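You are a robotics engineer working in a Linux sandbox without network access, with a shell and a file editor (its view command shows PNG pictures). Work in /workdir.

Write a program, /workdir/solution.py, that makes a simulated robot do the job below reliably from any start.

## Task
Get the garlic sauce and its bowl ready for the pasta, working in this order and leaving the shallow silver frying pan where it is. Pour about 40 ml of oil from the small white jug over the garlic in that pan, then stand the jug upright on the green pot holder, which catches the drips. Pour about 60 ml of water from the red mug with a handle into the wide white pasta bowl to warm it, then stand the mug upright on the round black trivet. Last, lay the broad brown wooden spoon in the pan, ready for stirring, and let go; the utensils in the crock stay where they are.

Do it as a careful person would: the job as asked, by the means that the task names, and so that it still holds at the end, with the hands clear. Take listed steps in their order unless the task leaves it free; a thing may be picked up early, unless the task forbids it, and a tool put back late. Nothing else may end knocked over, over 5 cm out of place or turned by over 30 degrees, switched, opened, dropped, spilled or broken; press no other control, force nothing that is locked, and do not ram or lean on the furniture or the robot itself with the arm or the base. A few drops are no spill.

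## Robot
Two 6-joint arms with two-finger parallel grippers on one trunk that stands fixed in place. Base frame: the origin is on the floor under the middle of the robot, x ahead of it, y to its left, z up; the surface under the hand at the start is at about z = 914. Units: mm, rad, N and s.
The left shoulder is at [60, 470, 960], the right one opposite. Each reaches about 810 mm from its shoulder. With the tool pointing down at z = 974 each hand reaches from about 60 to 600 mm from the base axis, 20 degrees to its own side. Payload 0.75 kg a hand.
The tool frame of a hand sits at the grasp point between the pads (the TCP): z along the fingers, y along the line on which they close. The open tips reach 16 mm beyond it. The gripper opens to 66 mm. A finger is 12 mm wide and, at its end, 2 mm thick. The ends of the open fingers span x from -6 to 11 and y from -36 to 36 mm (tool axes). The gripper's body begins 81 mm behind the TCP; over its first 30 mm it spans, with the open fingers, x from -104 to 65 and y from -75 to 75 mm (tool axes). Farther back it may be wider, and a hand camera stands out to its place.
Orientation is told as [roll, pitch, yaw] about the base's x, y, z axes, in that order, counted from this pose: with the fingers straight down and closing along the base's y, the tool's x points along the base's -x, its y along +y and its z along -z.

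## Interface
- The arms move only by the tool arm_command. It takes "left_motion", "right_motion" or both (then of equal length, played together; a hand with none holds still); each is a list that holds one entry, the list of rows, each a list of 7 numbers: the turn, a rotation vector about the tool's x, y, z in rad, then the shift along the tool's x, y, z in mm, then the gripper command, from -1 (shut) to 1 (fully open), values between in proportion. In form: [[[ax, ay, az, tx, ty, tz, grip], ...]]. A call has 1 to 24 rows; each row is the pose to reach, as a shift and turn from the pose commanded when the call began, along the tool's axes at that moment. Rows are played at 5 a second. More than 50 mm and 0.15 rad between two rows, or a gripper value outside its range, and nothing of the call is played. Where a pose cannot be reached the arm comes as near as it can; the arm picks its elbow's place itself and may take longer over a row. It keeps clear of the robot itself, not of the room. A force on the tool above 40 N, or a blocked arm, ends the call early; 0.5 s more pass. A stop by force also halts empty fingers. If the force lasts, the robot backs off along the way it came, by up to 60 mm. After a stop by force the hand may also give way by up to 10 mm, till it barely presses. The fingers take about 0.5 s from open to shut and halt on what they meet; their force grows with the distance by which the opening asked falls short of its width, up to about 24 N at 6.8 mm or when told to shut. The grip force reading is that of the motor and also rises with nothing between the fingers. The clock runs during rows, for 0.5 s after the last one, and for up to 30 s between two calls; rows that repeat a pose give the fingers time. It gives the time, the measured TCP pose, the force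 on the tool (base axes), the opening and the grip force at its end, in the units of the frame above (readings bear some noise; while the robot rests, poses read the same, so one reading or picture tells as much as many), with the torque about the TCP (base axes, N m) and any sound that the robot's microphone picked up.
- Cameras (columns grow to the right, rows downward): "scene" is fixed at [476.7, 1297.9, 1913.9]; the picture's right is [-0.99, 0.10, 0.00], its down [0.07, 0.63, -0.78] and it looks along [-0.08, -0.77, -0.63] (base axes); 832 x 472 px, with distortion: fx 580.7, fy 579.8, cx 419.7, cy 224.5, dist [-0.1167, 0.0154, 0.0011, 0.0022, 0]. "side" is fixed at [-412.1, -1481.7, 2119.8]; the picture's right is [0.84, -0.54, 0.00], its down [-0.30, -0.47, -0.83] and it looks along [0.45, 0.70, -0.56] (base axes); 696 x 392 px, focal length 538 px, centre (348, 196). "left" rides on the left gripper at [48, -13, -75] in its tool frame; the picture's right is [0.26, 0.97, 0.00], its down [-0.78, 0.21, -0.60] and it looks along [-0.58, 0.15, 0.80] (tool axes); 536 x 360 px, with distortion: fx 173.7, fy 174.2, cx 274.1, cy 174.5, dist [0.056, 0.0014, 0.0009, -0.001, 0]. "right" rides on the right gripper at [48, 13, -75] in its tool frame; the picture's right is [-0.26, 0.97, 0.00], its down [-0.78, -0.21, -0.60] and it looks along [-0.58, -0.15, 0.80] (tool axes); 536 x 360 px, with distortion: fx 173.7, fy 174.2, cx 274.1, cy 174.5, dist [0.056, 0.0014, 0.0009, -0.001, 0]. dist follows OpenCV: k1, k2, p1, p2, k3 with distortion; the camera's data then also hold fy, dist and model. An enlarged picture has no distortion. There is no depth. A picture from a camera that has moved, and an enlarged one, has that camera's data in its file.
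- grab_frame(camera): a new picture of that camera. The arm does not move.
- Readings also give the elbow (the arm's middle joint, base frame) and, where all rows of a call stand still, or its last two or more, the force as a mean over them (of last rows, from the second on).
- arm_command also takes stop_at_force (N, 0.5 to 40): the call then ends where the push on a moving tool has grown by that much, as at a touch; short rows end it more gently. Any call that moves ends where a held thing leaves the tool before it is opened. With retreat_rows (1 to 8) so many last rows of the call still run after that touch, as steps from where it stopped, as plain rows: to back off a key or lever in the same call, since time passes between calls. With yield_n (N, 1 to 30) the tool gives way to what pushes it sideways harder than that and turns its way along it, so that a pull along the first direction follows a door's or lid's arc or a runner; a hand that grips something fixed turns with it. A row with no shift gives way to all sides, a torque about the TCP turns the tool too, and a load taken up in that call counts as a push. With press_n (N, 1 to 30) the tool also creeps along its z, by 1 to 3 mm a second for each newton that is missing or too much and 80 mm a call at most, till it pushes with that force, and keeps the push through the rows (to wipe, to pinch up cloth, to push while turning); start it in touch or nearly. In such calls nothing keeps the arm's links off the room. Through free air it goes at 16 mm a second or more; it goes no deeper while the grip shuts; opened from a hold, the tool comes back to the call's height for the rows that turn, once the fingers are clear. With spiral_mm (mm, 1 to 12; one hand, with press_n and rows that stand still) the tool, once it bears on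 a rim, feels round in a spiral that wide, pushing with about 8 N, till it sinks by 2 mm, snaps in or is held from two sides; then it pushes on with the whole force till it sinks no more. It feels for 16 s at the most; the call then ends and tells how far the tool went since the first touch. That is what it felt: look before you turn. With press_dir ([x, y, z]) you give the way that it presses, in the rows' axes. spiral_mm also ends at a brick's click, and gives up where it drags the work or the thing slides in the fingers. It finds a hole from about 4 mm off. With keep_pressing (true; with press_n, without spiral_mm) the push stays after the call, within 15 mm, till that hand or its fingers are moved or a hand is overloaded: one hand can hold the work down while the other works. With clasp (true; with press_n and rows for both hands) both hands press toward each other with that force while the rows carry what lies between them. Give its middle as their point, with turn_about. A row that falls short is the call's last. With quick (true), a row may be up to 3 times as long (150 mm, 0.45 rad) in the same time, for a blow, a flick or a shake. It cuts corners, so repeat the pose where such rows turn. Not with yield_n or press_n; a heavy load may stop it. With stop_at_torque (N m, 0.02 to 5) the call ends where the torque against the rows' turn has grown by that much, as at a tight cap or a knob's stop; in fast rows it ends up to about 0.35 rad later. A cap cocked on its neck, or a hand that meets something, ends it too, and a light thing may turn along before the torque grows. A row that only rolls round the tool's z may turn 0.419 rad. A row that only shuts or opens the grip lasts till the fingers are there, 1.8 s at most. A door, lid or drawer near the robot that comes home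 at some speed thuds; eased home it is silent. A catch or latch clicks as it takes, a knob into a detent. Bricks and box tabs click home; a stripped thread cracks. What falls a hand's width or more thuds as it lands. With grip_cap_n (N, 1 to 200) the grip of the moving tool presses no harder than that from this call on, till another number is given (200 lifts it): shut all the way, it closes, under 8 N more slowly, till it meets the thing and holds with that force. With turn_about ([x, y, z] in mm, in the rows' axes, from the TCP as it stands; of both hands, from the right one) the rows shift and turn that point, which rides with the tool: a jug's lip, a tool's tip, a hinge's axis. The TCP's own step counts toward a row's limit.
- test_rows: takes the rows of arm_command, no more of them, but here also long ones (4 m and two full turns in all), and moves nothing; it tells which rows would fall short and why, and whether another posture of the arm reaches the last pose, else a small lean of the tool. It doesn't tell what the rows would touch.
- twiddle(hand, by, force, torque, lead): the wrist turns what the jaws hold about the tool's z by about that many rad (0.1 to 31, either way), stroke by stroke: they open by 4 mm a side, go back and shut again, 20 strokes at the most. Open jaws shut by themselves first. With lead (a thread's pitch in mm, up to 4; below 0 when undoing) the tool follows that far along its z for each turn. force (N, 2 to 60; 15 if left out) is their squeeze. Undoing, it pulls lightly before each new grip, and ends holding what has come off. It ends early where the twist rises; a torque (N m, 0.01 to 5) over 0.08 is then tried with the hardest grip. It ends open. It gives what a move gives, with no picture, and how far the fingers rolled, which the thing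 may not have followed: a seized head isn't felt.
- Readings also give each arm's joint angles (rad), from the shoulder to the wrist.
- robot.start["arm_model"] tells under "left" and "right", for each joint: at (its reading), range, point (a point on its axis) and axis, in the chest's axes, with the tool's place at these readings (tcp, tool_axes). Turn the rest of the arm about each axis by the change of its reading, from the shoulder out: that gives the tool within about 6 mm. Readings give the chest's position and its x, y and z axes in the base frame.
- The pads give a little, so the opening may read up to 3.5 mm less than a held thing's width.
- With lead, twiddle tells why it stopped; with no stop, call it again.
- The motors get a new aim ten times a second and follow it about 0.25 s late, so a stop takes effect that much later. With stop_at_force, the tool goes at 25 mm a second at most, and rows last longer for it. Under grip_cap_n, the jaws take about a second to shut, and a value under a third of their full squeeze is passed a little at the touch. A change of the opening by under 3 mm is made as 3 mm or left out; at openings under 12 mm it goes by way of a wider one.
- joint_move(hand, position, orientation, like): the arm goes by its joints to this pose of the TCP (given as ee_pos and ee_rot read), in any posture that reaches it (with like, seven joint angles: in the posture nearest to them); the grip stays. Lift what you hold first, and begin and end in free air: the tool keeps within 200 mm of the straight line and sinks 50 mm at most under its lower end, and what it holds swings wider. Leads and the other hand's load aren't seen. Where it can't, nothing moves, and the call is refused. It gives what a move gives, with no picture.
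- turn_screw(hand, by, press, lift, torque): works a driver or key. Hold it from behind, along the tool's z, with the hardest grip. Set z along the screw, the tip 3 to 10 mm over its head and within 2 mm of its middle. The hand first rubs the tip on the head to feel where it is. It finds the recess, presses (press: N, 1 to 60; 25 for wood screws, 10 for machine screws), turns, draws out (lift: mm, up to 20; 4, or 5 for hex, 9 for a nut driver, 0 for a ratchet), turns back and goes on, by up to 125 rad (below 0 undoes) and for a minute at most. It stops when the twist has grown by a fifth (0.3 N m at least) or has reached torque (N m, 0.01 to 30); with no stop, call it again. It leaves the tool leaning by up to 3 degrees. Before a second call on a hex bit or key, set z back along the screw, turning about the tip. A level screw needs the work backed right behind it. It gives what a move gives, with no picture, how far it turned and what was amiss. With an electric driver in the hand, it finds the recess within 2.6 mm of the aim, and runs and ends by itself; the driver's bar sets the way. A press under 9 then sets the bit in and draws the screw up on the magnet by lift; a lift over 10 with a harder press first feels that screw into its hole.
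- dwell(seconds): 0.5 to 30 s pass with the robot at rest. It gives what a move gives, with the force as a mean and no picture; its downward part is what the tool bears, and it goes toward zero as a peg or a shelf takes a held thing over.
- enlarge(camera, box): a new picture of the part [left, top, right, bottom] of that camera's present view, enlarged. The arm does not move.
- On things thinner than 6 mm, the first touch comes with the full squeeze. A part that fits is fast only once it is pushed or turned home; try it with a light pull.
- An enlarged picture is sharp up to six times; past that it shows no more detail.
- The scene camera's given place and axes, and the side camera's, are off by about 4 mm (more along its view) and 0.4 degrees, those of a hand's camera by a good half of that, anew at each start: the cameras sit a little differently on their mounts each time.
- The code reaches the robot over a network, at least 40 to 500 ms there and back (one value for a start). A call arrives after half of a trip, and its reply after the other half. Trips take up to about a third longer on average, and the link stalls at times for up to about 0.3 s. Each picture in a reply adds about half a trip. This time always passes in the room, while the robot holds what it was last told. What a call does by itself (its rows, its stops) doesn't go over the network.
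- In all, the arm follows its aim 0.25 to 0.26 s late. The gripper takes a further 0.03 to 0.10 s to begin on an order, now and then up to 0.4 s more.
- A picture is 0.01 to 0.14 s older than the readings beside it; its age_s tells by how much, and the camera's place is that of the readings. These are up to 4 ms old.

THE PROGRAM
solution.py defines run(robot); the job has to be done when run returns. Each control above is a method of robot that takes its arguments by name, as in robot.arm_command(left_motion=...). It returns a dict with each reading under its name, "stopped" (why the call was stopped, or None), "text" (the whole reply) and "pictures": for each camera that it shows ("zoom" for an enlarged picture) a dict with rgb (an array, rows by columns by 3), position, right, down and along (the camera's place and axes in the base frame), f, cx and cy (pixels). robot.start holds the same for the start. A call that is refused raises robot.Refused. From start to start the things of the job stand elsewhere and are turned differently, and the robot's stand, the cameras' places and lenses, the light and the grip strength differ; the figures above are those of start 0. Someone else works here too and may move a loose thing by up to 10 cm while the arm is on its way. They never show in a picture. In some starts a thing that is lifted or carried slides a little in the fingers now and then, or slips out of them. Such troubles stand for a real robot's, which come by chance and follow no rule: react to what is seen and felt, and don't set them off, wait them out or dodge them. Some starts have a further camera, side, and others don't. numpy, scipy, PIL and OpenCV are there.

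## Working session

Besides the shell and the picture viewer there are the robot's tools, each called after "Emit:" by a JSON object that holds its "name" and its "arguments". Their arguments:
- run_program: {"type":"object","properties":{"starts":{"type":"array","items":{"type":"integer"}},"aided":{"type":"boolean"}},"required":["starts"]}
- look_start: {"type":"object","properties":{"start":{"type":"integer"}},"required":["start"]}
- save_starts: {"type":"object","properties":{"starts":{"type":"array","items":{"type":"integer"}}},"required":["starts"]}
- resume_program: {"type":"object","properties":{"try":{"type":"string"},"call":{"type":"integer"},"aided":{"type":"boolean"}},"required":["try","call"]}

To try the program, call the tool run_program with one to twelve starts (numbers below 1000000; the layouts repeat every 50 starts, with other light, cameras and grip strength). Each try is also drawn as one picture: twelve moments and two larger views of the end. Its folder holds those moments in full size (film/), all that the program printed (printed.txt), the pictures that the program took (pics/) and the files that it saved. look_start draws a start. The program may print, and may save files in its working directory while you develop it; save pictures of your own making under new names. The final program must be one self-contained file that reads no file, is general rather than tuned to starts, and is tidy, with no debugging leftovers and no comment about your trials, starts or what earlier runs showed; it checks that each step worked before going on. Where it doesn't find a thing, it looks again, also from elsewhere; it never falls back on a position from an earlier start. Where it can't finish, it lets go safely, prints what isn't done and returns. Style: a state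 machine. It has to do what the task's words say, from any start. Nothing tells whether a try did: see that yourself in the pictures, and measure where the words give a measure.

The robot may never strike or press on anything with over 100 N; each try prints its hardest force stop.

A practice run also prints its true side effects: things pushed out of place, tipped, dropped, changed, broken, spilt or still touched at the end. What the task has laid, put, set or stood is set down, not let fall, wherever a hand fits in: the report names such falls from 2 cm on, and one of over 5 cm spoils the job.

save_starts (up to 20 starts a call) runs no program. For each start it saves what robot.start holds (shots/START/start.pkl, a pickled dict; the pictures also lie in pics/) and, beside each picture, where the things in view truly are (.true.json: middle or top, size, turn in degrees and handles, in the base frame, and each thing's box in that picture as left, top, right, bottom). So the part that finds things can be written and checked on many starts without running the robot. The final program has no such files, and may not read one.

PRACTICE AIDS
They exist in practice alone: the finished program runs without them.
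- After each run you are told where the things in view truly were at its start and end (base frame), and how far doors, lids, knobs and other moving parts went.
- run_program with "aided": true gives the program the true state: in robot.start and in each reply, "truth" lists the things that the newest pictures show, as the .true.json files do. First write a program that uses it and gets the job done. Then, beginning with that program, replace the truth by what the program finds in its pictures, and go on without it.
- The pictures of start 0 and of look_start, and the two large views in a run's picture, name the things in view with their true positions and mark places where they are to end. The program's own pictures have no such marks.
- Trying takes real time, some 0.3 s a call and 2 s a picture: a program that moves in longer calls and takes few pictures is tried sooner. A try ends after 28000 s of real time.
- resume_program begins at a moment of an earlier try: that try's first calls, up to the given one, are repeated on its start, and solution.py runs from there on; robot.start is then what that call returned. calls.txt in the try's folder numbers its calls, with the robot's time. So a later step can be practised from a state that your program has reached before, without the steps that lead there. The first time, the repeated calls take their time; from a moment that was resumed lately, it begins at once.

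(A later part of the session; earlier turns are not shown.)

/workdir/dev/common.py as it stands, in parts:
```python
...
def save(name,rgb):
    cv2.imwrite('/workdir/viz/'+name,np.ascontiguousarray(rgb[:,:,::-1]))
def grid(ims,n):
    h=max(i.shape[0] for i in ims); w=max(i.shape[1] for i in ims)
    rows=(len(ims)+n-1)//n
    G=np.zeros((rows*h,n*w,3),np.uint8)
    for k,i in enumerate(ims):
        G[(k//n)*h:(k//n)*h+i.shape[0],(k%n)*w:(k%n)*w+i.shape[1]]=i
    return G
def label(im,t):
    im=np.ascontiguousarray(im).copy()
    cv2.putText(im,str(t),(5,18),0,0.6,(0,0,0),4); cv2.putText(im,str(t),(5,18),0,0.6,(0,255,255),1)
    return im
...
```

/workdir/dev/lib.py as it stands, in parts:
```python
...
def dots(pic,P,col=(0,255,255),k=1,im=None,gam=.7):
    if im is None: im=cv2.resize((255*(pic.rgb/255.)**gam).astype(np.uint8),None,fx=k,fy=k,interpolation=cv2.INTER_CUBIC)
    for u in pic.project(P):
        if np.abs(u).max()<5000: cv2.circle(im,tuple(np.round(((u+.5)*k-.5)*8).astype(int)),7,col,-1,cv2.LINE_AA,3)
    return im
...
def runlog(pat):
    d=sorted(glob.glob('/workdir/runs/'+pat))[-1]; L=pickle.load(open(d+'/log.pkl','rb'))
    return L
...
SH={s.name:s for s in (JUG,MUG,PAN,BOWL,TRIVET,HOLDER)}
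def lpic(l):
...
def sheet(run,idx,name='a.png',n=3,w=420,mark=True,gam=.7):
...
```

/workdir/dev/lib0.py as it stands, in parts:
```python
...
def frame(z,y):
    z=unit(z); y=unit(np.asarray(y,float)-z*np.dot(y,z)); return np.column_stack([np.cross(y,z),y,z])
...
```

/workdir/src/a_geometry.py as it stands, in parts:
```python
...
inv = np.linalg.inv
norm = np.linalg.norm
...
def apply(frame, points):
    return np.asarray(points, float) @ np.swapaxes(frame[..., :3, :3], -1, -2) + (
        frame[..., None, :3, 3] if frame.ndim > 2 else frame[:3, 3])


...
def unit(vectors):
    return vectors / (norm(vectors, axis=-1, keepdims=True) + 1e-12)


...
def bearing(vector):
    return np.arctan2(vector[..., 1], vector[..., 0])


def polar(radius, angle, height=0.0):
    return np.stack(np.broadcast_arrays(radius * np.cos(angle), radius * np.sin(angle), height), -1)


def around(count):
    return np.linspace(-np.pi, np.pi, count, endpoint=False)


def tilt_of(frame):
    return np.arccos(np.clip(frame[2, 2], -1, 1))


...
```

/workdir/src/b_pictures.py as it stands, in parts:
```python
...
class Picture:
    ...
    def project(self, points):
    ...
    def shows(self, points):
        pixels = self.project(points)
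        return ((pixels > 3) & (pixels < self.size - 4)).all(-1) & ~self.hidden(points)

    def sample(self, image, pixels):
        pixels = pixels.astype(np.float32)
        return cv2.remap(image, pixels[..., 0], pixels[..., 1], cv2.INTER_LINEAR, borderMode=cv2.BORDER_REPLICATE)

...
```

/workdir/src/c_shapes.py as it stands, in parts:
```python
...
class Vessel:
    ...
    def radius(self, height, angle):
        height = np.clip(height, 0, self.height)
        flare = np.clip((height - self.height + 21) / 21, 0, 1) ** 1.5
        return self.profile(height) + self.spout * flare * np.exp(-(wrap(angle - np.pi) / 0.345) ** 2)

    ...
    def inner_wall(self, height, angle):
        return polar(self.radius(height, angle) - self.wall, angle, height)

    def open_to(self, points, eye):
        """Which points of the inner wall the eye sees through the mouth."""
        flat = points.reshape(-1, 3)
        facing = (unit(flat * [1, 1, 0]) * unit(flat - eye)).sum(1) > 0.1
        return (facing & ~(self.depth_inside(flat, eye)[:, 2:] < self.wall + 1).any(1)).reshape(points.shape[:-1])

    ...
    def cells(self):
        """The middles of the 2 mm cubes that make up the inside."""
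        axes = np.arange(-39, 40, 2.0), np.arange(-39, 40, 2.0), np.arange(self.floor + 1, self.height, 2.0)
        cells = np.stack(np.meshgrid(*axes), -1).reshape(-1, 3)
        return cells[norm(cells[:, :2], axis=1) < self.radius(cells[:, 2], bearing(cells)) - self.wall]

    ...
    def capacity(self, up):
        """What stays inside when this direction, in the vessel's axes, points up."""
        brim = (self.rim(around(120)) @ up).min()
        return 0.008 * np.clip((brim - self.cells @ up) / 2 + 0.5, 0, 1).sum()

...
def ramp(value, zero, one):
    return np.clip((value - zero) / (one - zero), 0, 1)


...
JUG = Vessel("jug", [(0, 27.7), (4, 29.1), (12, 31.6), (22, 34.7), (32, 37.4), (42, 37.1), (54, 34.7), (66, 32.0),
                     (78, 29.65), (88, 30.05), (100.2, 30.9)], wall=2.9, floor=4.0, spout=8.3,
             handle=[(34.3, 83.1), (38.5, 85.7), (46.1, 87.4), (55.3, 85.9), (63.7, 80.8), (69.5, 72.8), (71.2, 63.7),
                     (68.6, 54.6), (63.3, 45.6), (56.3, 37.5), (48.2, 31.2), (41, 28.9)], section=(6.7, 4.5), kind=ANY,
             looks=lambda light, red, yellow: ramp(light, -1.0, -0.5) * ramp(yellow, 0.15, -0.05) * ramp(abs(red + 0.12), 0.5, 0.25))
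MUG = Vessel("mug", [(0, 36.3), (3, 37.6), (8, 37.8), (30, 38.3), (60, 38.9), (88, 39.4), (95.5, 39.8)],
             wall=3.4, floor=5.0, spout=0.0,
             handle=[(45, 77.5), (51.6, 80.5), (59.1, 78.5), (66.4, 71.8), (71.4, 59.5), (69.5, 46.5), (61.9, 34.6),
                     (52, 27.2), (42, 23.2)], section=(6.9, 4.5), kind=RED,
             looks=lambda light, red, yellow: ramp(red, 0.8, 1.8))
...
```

Emit:
{"name": "run_program", "arguments": {"starts": [9], "aided": true}}

```text
start 9: the program ran to its end; ended at 205 s after 147 calls; force stops 0; side effects: milk jug tipped; spilled 81 ml or g; something was spilt; picture: runs/027_start9/film.png
truly, at the start (base frame, mm): milk jug middle [353.0, 206.0, 964.0], turned -22.0 degrees; frying pan middle [379.0, -142.0, 978.0], turned -118.0 degrees; pot holder middle [360.0, 380.0, 920.0], turned -90.0 degrees; mug middle [554.0, 222.0, 961.0], turned -3.0 degrees; pasta bowl middle [367.0, 651.0, 936.0], turned 163.0 degrees; trivet middle [560.0, 380.0, 923.0], turned -90.0 degrees; wooden spoon middle [538.0, -444.0, 943.0], turned -90.0 degrees; burner grate middle [422.0, -488.0, 922.0], turned -90.0 degrees; front right burner knob middle [253.0, -469.0, 838.0], turned to 0.0 degrees (shut 0.0, open 165.0); back right burner knob middle [253.0, -569.0, 838.0], turned to 0.0 degrees (shut 0.0, open 165.0); stock pot lid middle [649.0, -488.0, 1094.0], turned 0.0 degrees; oven knob middle [253.0, -267.0, 838.0], turned to 0.0 degrees (shut 0.0, open 265.0); stock pot middle [649.0, -488.0, 1003.0], turned 0.0 degrees; burner grate middle [646.0, -488.0, 922.0], turned 90.0 degrees; back left burner knob middle [253.0, 35.0, 838.0], turned to 0.0 degrees (shut 0.0, open 165.0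); spoon rest middle [661.0, -298.0, 930.0], turned -1.0 degrees
truly, at the end (base frame, mm): milk jug middle [347.0, 412.0, 953.0], turned -31.0 degrees; frying pan middle [379.0, -142.0, 978.0], turned -118.0 degrees; pot holder middle [361.0, 386.0, 920.0], turned -91.0 degrees; mug middle [580.0, 383.0, 979.0], turned -12.0 degrees; pasta bowl middle [367.0, 651.0, 936.0], turned 163.0 degrees; trivet middle [560.0, 380.0, 923.0], turned -90.0 degrees; wooden spoon middle [538.0, -444.0, 943.0], turned -90.0 degrees; back right burner knob middle [253.0, -569.0, 838.0], turned to 0.0 degrees (shut 0.0, open 165.0); front right burner knob middle [253.0, -469.0, 838.0], turned to 0.0 degrees (shut 0.0, open 165.0)
truly, parts that move: front right burner knob turns from 0 (shut) to 165 (open) degrees: 0 at the start, 0 to 0 on the way, 0 at the end; back right burner knob turns from 0 (shut) to 165 (open) degrees: 0 at the start, 0 to 0 on the way, 0 at the end; oven knob turns from 0 (shut) to 265 (open) degrees: 0 at the start, 0 to 0 on the way, 0 at the end; back left burner knob turns from 0 (shut) to 165 (open) degrees: 0 at the start, 0 to 0 on the way, 0 at the end; front left burner knob turns from 0 (shut) to 165 (open) degrees: 0 at the start, 0 to 0 on the way, 0 at the end; top drawer slides from 0 (shut) to 575 (open) mm: 0 at the start, 0 to 0 on the way, 0 at the end
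```

```bash
cd /workdir; grep -v "lower\|found\|examine" runs/027_start9/notes.txt | cut -c1-170 | head -90
```

```text
  9 jug 4.902 az -55.113 lean 0.45 head 168.0 20 [-121.16  171.53    0.  ] 
 11 look jug support 0.53 shift [ 0.22 -0.3   0.31  1.17 -9.75 -0.01] #10
 13 top #11
 14 top #12
 17 look jug support 0.41 shift [-0.05 -0.1  -0.25 -1.19  0.2  -1.99] #13
 17 miss [ 0.02  0.07 -0.5  -2.85  0.03 -2.05] 
 18 look jug support 0.51 shift [ 0.05  0.08 -0.11  0.78 -0.48  0.03] #14
 18 miss [-0.05  0.47 -0.06  1.07 -0.47  1.31] 
 19 gap 7.6 
 20 in hand support 0.17 [ 0.99  0.16 14.96] tip [ 28.   -67.65  80.12] tilt 1.0 gap 6.1 #15
 20 refit 1 0 inf 
 20 refit 0.5 0 inf 
 20 refit 0 4 5.091 
 21 in hand support 0.36 [1.64 0.24 3.51] tip [ 26.52 -65.59  82.16] tilt 1.7 gap 5.7 #16
 22 in hand support 0.20 [-2.54 -1.88  5.25] tip [ 29.9  -72.18  82.06] tilt 53.6 gap 3.8 #18
 22 TILT 52 51.603 
 22 wide #19
 23 in hand support 0.23 [0.52 0.35 1.08] tip [ 30.81 -76.01  81.72] tilt 56.1 gap 3.8 #20
 23 TILT 55 54.453 
 24 in hand support 0.26 [ 0.03 -0.17  0.6 ] tip [ 31.1  -77.66  81.98] tilt 58.3 gap 3.8 #21
 24 TILT 57 56.534 
 25 in hand support 0.29 [ 0.65 -0.34  3.2 ] tip [ 31.32 -81.61  81.91] tilt 59.9 gap 3.8 #22
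 25 TILT 58.5 57.838 
 26 in hand support 0.25 [1.43 0.02 0.51] tip [ 31.26 -83.86  81.5 ] tilt 61.2 gap 3.8 #23
 26 TILT 60 59.451 
 27 in hand support 0.22 [1.99 0.56 0.99] tip [ 31.24 -87.18  80.3 ] tilt 61.5 gap 3.8 #24
 27 TILT 61.5 60.702 
 28 in hand support 0.20 [ 0.18 -0.66  0.25] tip [ 31.56 -88.24  80.32] tilt 63.8 gap 3.8 #25
 28 TILT 63 62.32 
 29 in hand support 0.23 [1.04 0.57 2.13] tip [ 31.62 -91.24  79.48] tilt 64.5 gap 3.8 #26
 29 TILT 64.5 63.861 
 30 in hand support 0.24 [ 0.26  0.   -0.04] tip [ 31.3  -91.72  79.76] tilt 65.8 gap 3.8 #27
 30 TILT 66 65.149 
 31 in hand support 0.23 [0.98 0.02 2.84] tip [ 31.7  -94.29  79.12] tilt 68.6 gap 3.8 #28
 31 TILT 69 68.292 
 32 in hand support 0.23 [ 0.5  -0.08 -1.14] tip [ 31.67 -93.67  78.48] tilt 68.6 gap 3.8 #29
 33 in hand support 0.22 [-0.26 -0.32  1.29] tip [ 31.75 -95.21  78.64] tilt 69.1 gap 3.8 #30
 34 in hand support 0.23 [-0.66 -0.65 -2.16] tip [ 31.86 -91.88  79.82] tilt 70.0 gap 3.8 #31
 35 in hand support 0.25 [-0.07  0.02 -0.03] tip [ 32.19 -92.2   80.31] tilt 65.2 gap 3.8 #32
 36 in hand support 0.24 [0.37 0.02 0.97] tip [ 32.88 -92.8   80.08] tilt 5.3 gap 3.4 #33
 36 refit 1 1 0.921 
 38 in hand support 0.25 [1.2  0.2  0.93] tip [ 32.84 -92.34  78.91] tilt 1.3 gap 3.4 #34
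 46 look jug support 0.21 shift [  -0.41    0.28 -158.19   23.92   25.09   -1.02] #35
 48 top #36
 49 top #37
 49 mug 1.3 az 112.972 lean 0.3 head -84.0 20 [-0. -0.  0.] 
 50 look mug support 0.49 shift [-0.08  0.4   0.21  0.89 -9.55 -0.59] #38
 50 no top view 
 53 look mug support 0.54 shift [-0.09  0.31  0.    0.2   0.15 -0.12] #39
 53 miss [-0.21  0.33 -0.03  0.67 -0.21  0.12] 
 57 look mug support 0.48 shift [-0.09  0.33 -0.    0.16 -0.04 -0.87] #40
 57 miss [-0.2   0.28  0.05  0.77 -0.88 -0.92] 
 58 gap 4.2 
 59 in hand support 0.47 [-0.7  -0.24  1.06] tip [ 38.25 110.04  73.03] tilt 0.8 gap 4.2 #41
 59 refit 1 73 1.3 
 61 in hand support 0.45 [ 2.15 -2.13 -0.11] tip [ 37.66 110.39  74.42] tilt 2.7 gap 3.8 #42
 62 in hand support 0.45 [ 1.17 -1.34  0.6 ] tip [ 38.26 110.52  75.88] tilt 51.7 gap 3.8 #44
 62 TILT 52 51.128 
 62 wide #45
 63 in hand support 0.45 [ 0.18 -0.12 -0.05] tip [ 38.04 110.52  75.74] tilt 55.0 gap 3.8 #46
 63 TILT 55 54.35 
 64 in hand support 0.44 [-0.07 -0.1   0.02] tip [ 38.27 110.54  75.5 ] tilt 57.7 gap 3.8 #47
 64 TILT 58 57.098 
 65 in hand support 0.42 [-0.02  0.02 -0.31] tip [ 38.14 110.52  75.51] tilt 59.5 gap 3.8 #48
 65 TILT 60 58.962 
 66 in hand support 0.43 [-0.    0.03  0.95] tip [ 37.96 110.63  75.76] tilt 61.5 gap 3.8 #49
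 66 TILT 62 60.996 
 67 in hand support 0.41 [-0.09 -0.06 -1.16] tip [ 38.29 110.54  75.51] tilt 63.5 gap 3.8 #50
 67 TILT 64 63.088 
 68 in hand support 0.42 [-0.06 -0.01  0.5 ] tip [ 38.21 110.6   75.54] tilt 65.7 gap 3.8 #51
 68 TILT 66 65.289 
 69 in hand support 0.42 [0.12 0.05 0.81] tip [ 38.62 110.69  76.03] tilt 72.3 gap 3.8 #52
 69 TILT 73 71.758 
 70 in hand support 0.44 [-0.14  0.04 -0.81] tip [ 38.04 110.56  76.18] tilt 72.8 gap 3.8 #53
 71 in hand support 0.44 [ 0.02 -0.08  0.41] tip [ 38.44 110.61  76.19] tilt 72.8 gap 3.8 #54
 72 in hand support 0.43 [-0.02 -0.17 -0.24] tip [ 38.22 110.59  75.79] tilt 72.8 gap 3.8 #55
 73 in hand support 0.43 [-0.04  0.11 -0.15] tip [ 38.13 110.58  75.56] tilt 68.0 gap 3.8 #56
 74 in hand support 0.43 [0.26 0.25 0.14] tip [ 38.14 110.58  75.11] tilt 1.8 gap 3.8 #57
 74 refit 1 1 0.0 
 76 in hand support 0.45 [ 0.28  0.14 -0.59] tip [ 38.05 110.51  75.02] tilt 0.5 gap 3.8 #58
 85 look mug support 0.54 shift [-0.12  0.6  34.81 -2.09 -0.91  0.79] #59
 85 no top view 
```

View /workdir/runs/027_start9/film.png

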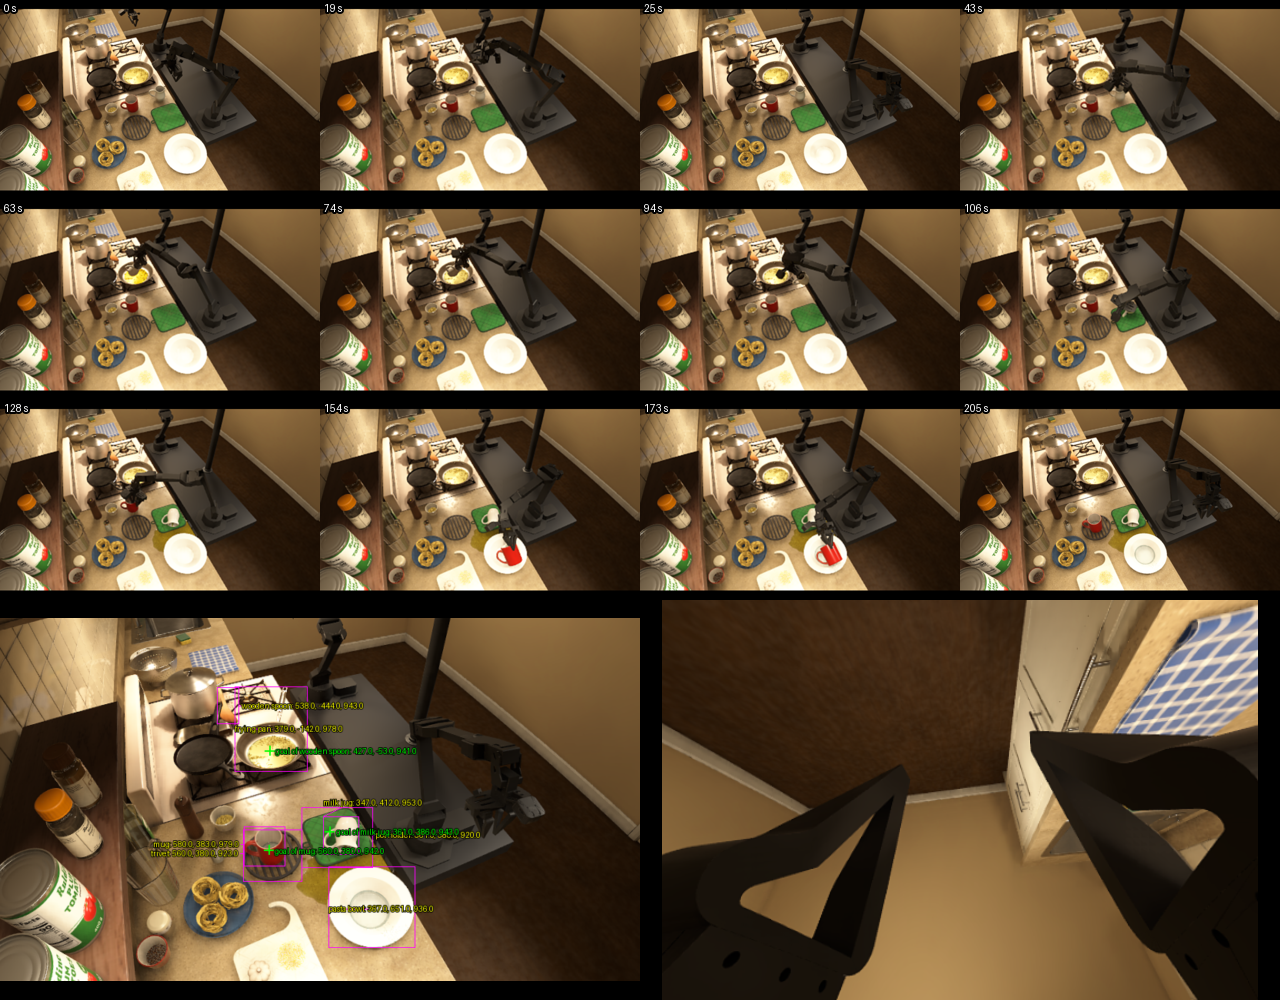

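```bash
cd /workdir; export OMP_NUM_THREADS=1; cat > dev/t16.py <<'E'
from lib import *
sheet('027_start9',[14,15,16,18,21,23,25,27,28,31,33,34,35,36,11,12],n=4,w=390,gam=.6)
L=runlog('027_start9')
for i in (14,15,16,18,21,23,25,27,28,31,33,34,35,36):
    t=[t for t in L[i]['truth'] or [] if t['name']=='milk jug']; f=L[i]['frame']
    print(i,t and (t[0].get('tilt'),t[0]['yaw'],t[0]['centre']),'fit %.1f %.1f'%(np.degrees(tilt_of(f)),np.degrees(bearing(f[:3,0]))),apply(f,[17,0,50]).round())
E
python3 dev/t16.py; grep lower runs/027_start9/notes.txt | head -8
```

```text
14 (0, -22.0, [353.0, 206.0, 964.0]) fit 0.1 -21.6 [347. 201. 964.]
15 (7, 3.0, [341.0, 205.0, 983.0]) fit 1.0 -6.9 [344. 202. 986.]
16 (8, -2.0, [321.0, 167.0, 1044.0]) fit 1.7 -8.4 [ 322.  164. 1045.]
18 (34, 1.0, [457.0, -12.0, 1047.0]) fit 53.6 -3.3 [ 461.   -7. 1061.]
21 (38, 2.0, [458.0, -14.0, 1042.0]) fit 58.3 0.7 [ 461.   -7. 1058.]
23 (41, 2.0, [459.0, -13.0, 1041.0]) fit 61.2 9.2 [ 461.   -3. 1059.]
25 (43, 2.0, [458.0, -13.0, 1040.0]) fit 63.8 13.5 [ 458.    0. 1060.]
27 (46, 3.0, [458.0, -13.0, 1037.0]) fit 65.8 20.0 [ 455.    1. 1059.]
28 (49, 4.0, [458.0, -13.0, 1036.0]) fit 68.6 29.6 [ 453.    3. 1057.]
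31 (49, 4.0, [457.0, -13.0, 1038.0]) fit 70.0 27.2 [ 453.    3. 1059.]
33 (29, 0.0, [308.0, 162.0, 1039.0]) fit 5.3 3.9 [ 331.  177. 1052.]
34 (33, 24.0, [336.0, 368.0, 988.0]) fit 1.3 31.2 [ 348.  395. 1003.]
35 (97, -31.0, [347.0, 412.0, 953.0]) fit 0.4 -128.1 [354. 395. 975.]
36 (97, -31.0, [347.0, 412.0, 953.0]) fit 0.0 -128.1 [354. 395. 976.]
 40 lower -7 [ 2.35 -0.3   9.3 ] [7.2, 0.1, 11.4] 
 41 lower -4 [ 2.76 -1.2   8.4 ] [5.9, 2.4, 14.5] 
 42 lower -1 [ 3.66 -1.51  7.48] [12.1, 2.1, 19.9] 
 43 lower 2 [ 4.8  -0.52  6.17] [11.0, 1.5, 20.9] 
 78 lower -7 [-1.01  0.4   4.11] [17.7, -3.1, 1.4] 
 79 lower -4 [-0.73 -0.56  3.17] [21.3, -2.8, 1.3] 
 80 lower -1 [-1.01  0.35  0.6 ] [21.5, -4.5, 0.3] 
 81 lower 2 [-1.    0.69  0.75] [19.4, -1.4, 4.4] 
```

View /workdir/viz/a.png

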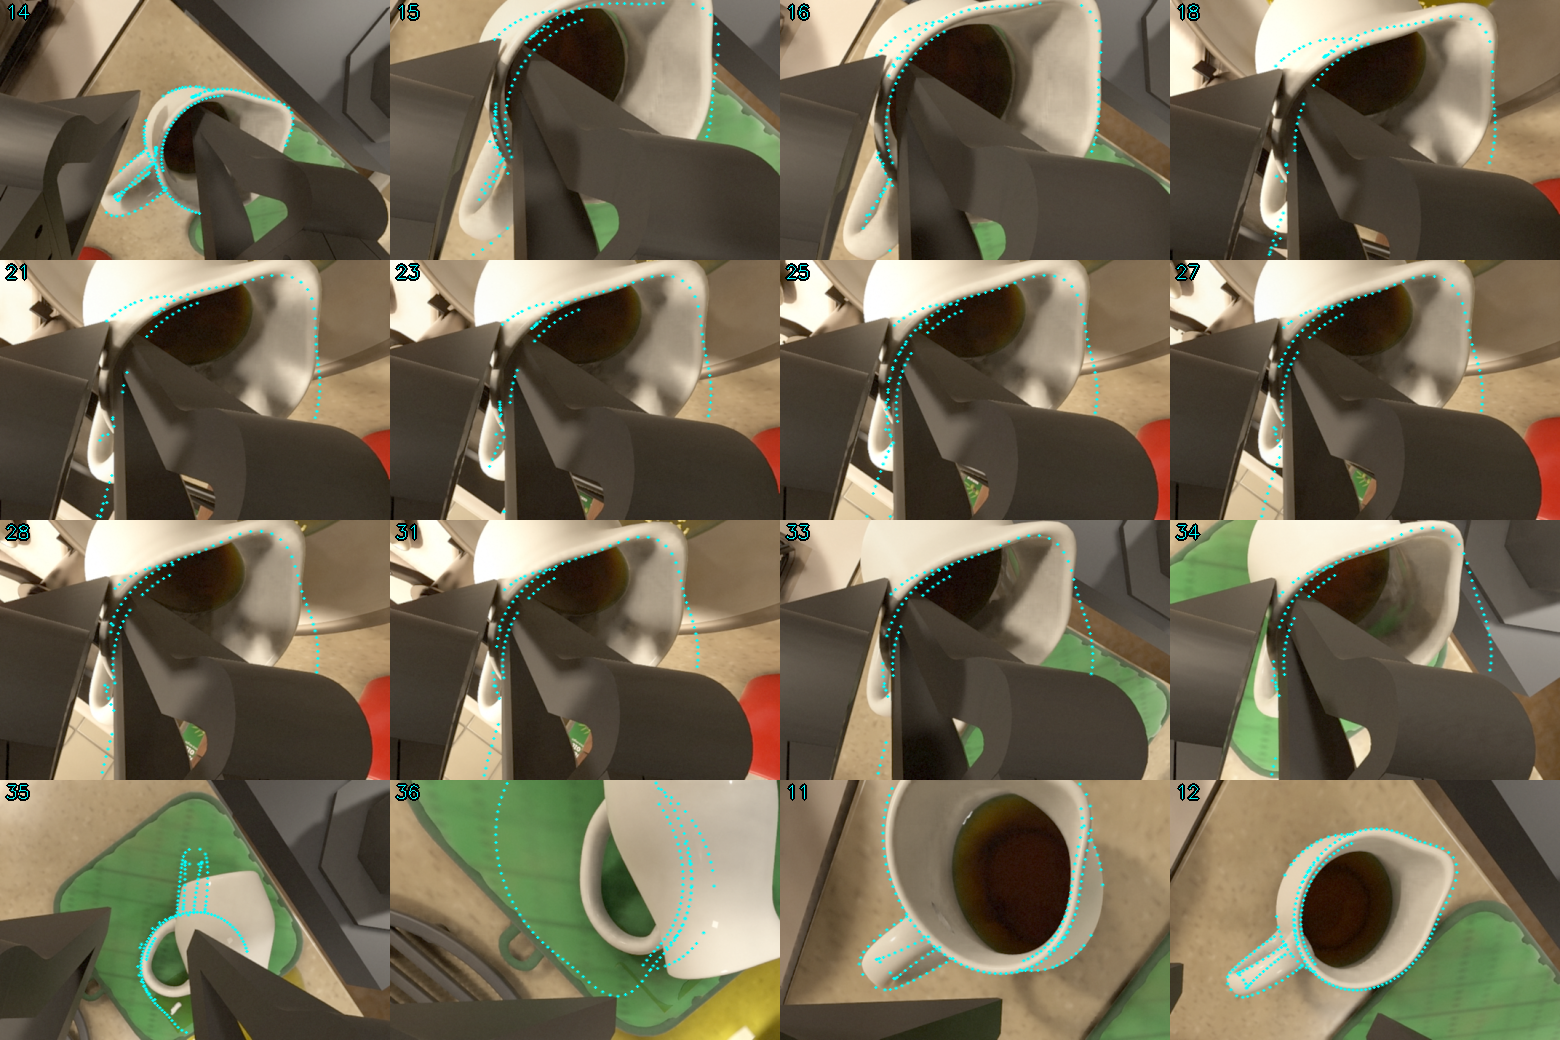

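```bash
cd /workdir; export OMP_NUM_THREADS=1; cat > dev/t16.py <<'E'
from lib import *
sheet('027_start9',[42,44,46,47,48,49,50,51,52,53,55,56],n=4,w=390,gam=.8,mark=False)
E
python3 dev/t16.py
```

```text
(no output)
```

View /workdir/viz/a.png

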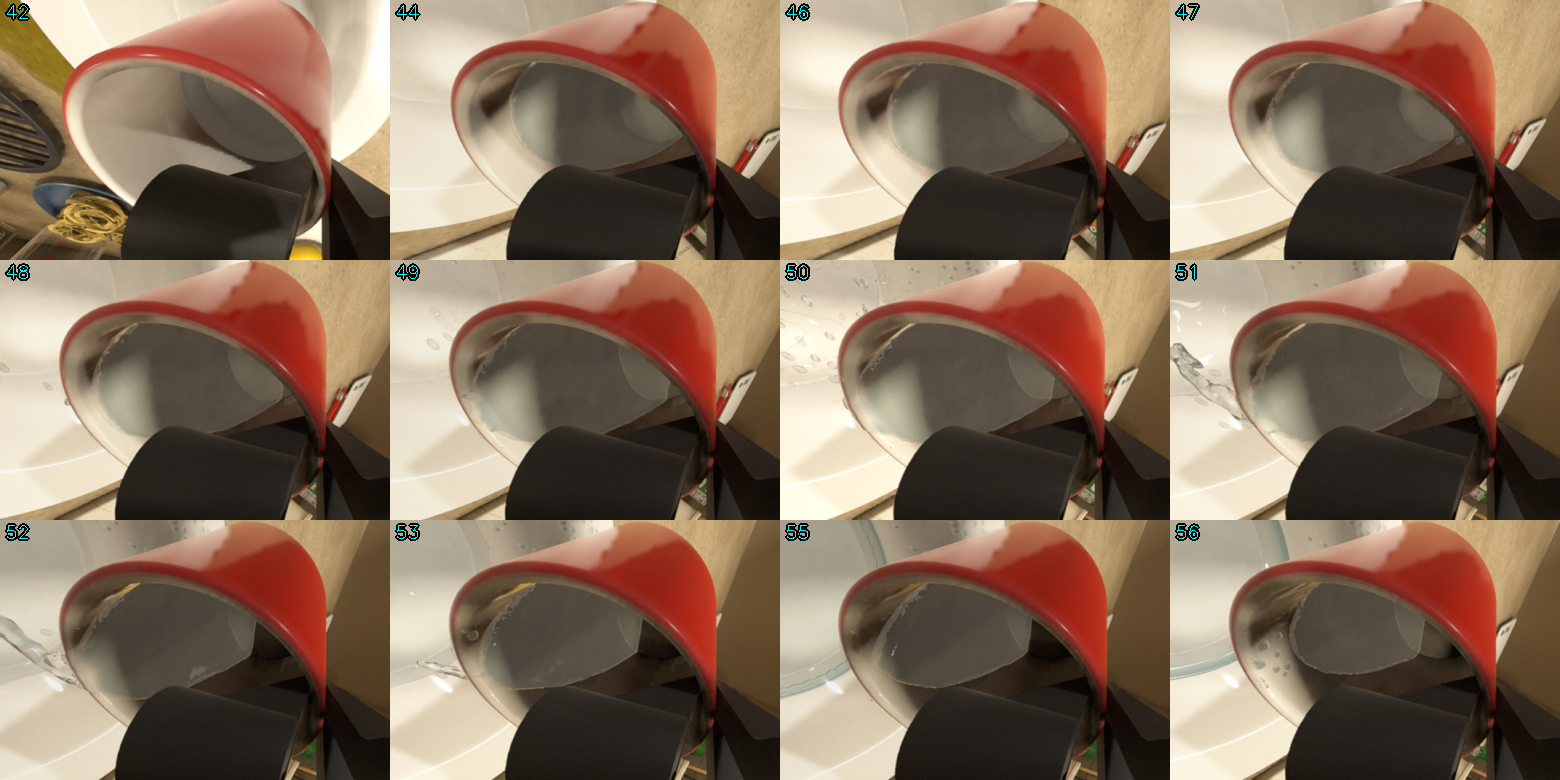

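```bash
cd /workdir; export OMP_NUM_THREADS=1; cat > dev/lev.py <<'E'
from lib import *
def volume_under(v,up,level): return 0.008*np.clip((level-v.cells@up)/2+.5,0,1).sum()
def level_scores(p,v,frame,up,sig):
    h,a=np.meshgrid(np.arange(v.floor+2,v.height-4,.4),around(120),indexing='ij')
    P=v.inner_wall(h,a); e=apply(inv(frame),p.eye); c=P[::5]
    s=np.repeat(v.open_to(c,e)&p.shows(apply(frame,c)),5,0)[:len(P)]
    n3=np.cross(np.gradient(P,axis=0),np.gradient(P,axis=1)); t3=unit(np.cross(n3,up)); u3=unit(np.cross(t3,n3)); u3*=np.sign(u3@up)[...,None]
    P,t3,u3=P[s],t3[s],u3[s]; px=p.project(apply(frame,P))
    t=unit(p.project(apply(frame,P+.2*t3))-px); n=t[:,::-1]*[1,-1]; n*=np.sign((n*(p.project(apply(frame,P+.2*u3))-px)).sum(1))[:,None]
    def step(d): return np.mean([p.sample(p.colour,(px+k*d+j*d[:,::-1]*[1,-1]).reshape(-1,1,2))[:,0]*np.sign(k) for k in (-3,-1.5,1.5,3) for j in (-3,0,3)],0)*2
    A,B=step(n),step(t)
    st=sig(A,B)
    w=P@up; bins=np.round(w/.25).astype(int); lo=bins.min(); N=np.bincount(bins-lo); S=np.bincount(bins-lo,st)
    k=np.array([1,2,1])/4; N=np.convolve(N,k,'same'); S=np.convolve(S,k,'same')
    return (np.arange(len(N))+lo)*.25,S/(N+8),N,P,w
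def anysig(A,B):
    a,b=norm(A,axis=1),norm(B,axis=1); return np.clip((a-1.5*b)/(a+.08),0,1)
def watersig(A,B):
    return anysig(A,B)*(.3+.7*ramp(A[:,1],0,.04))
def oilsig(A,B):
    return anysig(A,B)*ramp(A[:,0]-A[:,2]*.5,0,.1)
def measure(p,v,frame,sig=None):
    up=frame[2,:3]; lv,sc,N,P,w=level_scores(p,v,frame,up,sig or (oilsig if v is JUG else watersig)); k=sc.argmax()
    other=sc[abs(lv-lv[k])>2].max(initial=0)
    return volume_under(v,up,lv[k]),sc[k],other,N[k],P[abs(w-lv[k])<.1]
E
cat > dev/t19.py <<'E'
from lev import *
ims=[]
for run,idx in (('027_start9',[41,42,44,46,47,48,49,50,51,52,53,55,56,57,58]),('021_start1',[42,43,45,46,48,50,52,53,55,56,58])):
  L=runlog(run)
  for i in idx:
    l=L[i]; p=lpic(l); v=SH[l['shape']]; f=l['frame']; t=time.time()
    V,s,o,N,P=measure(p,v,f); V2,s2,o2,_,_=measure(p,v,f,anysig)
    print(i,'tilt %.1f cap %.0f V %.1f score %.2f other %.2f N %.0f | any %.1f %.2f %.2f'%(np.degrees(tilt_of(f)),v.capacity(f[2,:3]),V,s,o,N,V2,s2,o2))
    ims.append(label(cv2.resize(dots(p,apply(f,P)),None,fx=.55,fy=.55,interpolation=cv2.INTER_AREA),i))
save('a.png',grid(ims,5))
E
python3 dev/t19.py
```

```text
41 tilt 0.8 cap 345 V 125.5 score 0.52 other 0.25 N 22 | any 125.5 0.52 0.26
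42 tilt 2.7 cap 340 V 124.7 score 0.55 other 0.16 N 23 | any 124.7 0.55 0.24
44 tilt 51.7 cap 157 V 129.0 score 0.36 other 0.25 N 42 | any 129.0 0.41 0.27
46 tilt 55.0 cap 135 V 131.4 score 0.34 other 0.27 N 39 | any 131.4 0.35 0.31
47 tilt 57.7 cap 118 V 130.5 score 0.45 other 0.29 N 24 | any 130.5 0.47 0.31
48 tilt 59.5 cap 107 V 129.7 score 0.49 other 0.28 N 21 | any 128.1 0.53 0.33
49 tilt 61.5 cap 95 V 123.7 score 0.49 other 0.40 N 20 | any 123.7 0.49 0.40
50 tilt 63.5 cap 84 V 116.2 score 0.52 other 0.26 N 22 | any 116.2 0.52 0.26
51 tilt 65.7 cap 72 V 102.3 score 0.56 other 0.23 N 23 | any 102.3 0.57 0.25
52 tilt 72.3 cap 41 V 69.3 score 0.47 other 0.24 N 27 | any 69.3 0.49 0.24
53 tilt 72.8 cap 39 V 57.3 score 0.47 other 0.23 N 36 | any 57.3 0.50 0.25
55 tilt 72.8 cap 39 V 55.9 score 0.44 other 0.18 N 36 | any 55.9 0.49 0.21
56 tilt 68.0 cap 61 V 43.7 score 0.28 other 0.24 N 61 | any 44.7 0.33 0.24
57 tilt 1.8 cap 342 V 58.0 score 0.59 other 0.46 N 31 | any 58.0 0.59 0.46
58 tilt 0.5 cap 346 V 58.0 score 0.55 other 0.39 N 27 | any 58.0 0.55 0.42
42 tilt 0.1 cap 347 V 111.1 score 0.56 other 0.19 N 27 | any 111.1 0.56 0.23
43 tilt 53.4 cap 145 V 109.4 score 0.32 other 0.27 N 50 | any 109.4 0.32 0.31
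45 tilt 0.3 cap 347 V 111.1 score 0.51 other 0.22 N 28 | any 111.1 0.51 0.22
46 tilt 59.8 cap 105 V 123.4 score 0.39 other 0.32 N 22 | any 123.4 0.42 0.32
48 tilt 0.2 cap 347 V 111.1 score 0.52 other 0.27 N 30 | any 111.1 0.52 0.27
50 tilt 65.5 cap 73 V 92.9 score 0.45 other 0.42 N 30 | any 91.4 0.51 0.40
52 tilt 0.6 cap 346 V 92.1 score 0.60 other 0.36 N 39 | any 92.1 0.60 0.36
53 tilt 71.1 cap 46 V 61.5 score 0.48 other 0.37 N 45 | any 62.8 0.48 0.34
55 tilt 0.6 cap 345 V 63.6 score 0.59 other 0.40 N 37 | any 63.6 0.59 0.41
56 tilt 76.8 cap 24 V 33.2 score 0.46 other 0.18 N 76 | any 33.2 0.46 0.22
58 tilt 0.4 cap 346 V 38.2 score 0.55 other 0.38 N 40 | any 38.2 0.55 0.38
```

View /workdir/viz/a.png

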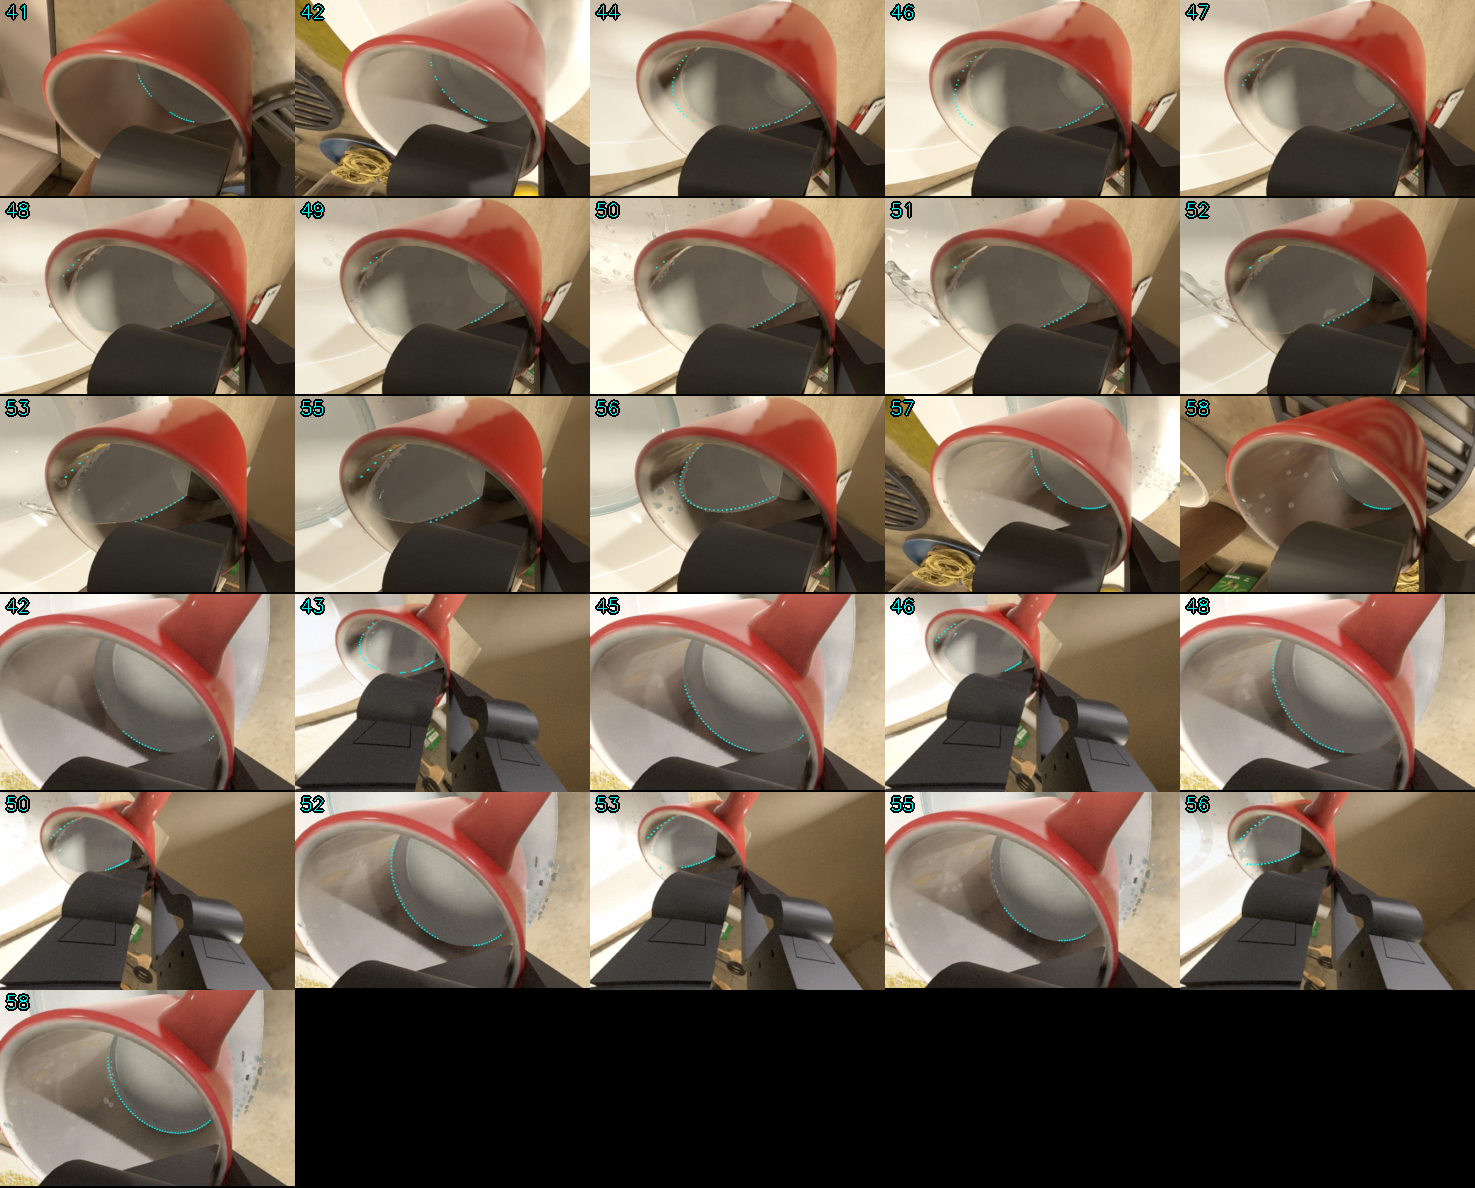

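```bash
cd /workdir; export OMP_NUM_THREADS=1; cat > dev/t22.py <<'E'
from lev import *
import copy as cp
for run,idx in (('027_start9',[41,42,44,46,47,53,55,56,57,58]),('021_start1',[42,43,46,52,53,55,56,58])):
  L=runlog(run)
  for i in idx:
    l=L[i]; p=lpic(l); f=l['frame']; out=[]
    for inset in (0,.8,1.6,2.4,3.2,4):
        v=cp.copy(MUG); v.inner_wall=lambda h,a,inset=inset: polar(MUG.radius(h,a)-MUG.wall-inset,a,h)
        V,s,o,N,P=measure(p,v,f,watersig); out.append('%5.1f/%.2f'%(V,s))
    print(i,'tilt %4.1f'%np.degrees(tilt_of(f)),*out)
E
python3 dev/t22.py
```

```text
41 tilt  0.8 125.5/0.52 127.4/0.53 131.3/0.52 135.1/0.52 138.0/0.51 140.9/0.49
42 tilt  2.7 124.7/0.55 128.5/0.55 132.4/0.56 135.3/0.53 138.2/0.50 143.0/0.46
44 tilt 51.7 129.0/0.36 131.9/0.42 145.4/0.38 148.5/0.36 145.4/0.34 151.6/0.35
46 tilt 55.0 131.4/0.34 131.4/0.36 137.5/0.38 153.4/0.39 161.5/0.38 166.3/0.36
47 tilt 57.7 130.5/0.45 136.8/0.45 136.8/0.49 148.0/0.48 151.3/0.44 156.2/0.41
53 tilt 72.8  57.3/0.47  59.9/0.52  65.1/0.49  66.5/0.43  69.2/0.40  73.3/0.41
55 tilt 72.8  55.9/0.44  57.2/0.46  59.7/0.51  64.9/0.44  66.3/0.40  69.0/0.38
56 tilt 68.0  43.7/0.28  48.9/0.32  55.6/0.36  60.3/0.33  61.5/0.37  65.2/0.40
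57 tilt  1.8  58.0/0.59  63.7/0.59  68.4/0.60  72.2/0.59  76.9/0.58  82.6/0.58
58 tilt  0.5  58.0/0.55  61.7/0.55  65.5/0.55  70.2/0.55  73.1/0.54  80.7/0.52
42 tilt  0.1 111.1/0.56 115.9/0.58 120.7/0.56 126.5/0.54 130.3/0.47 134.1/0.44
43 tilt 53.4 109.4/0.32 117.8/0.35 120.7/0.34 128.0/0.33 138.6/0.29 154.1/0.28
46 tilt 59.8 123.4/0.39 123.4/0.44 129.7/0.43 129.7/0.46 139.3/0.41 142.5/0.40
52 tilt  0.6  92.1/0.60  96.8/0.63 104.5/0.63 109.2/0.63 113.0/0.56 117.8/0.50
53 tilt 71.1  61.5/0.48  64.1/0.53  68.1/0.54  74.9/0.46  76.3/0.43  79.1/0.42
55 tilt  0.6  63.6/0.59  71.2/0.60  75.9/0.61  80.7/0.57  88.3/0.55  93.0/0.48
56 tilt 76.8  33.2/0.46  37.6/0.48  43.3/0.44  48.1/0.36  45.7/0.32  49.3/0.31
58 tilt  0.4  38.2/0.55  42.9/0.56  50.4/0.56  54.2/0.54  61.7/0.52  66.5/0.47
```

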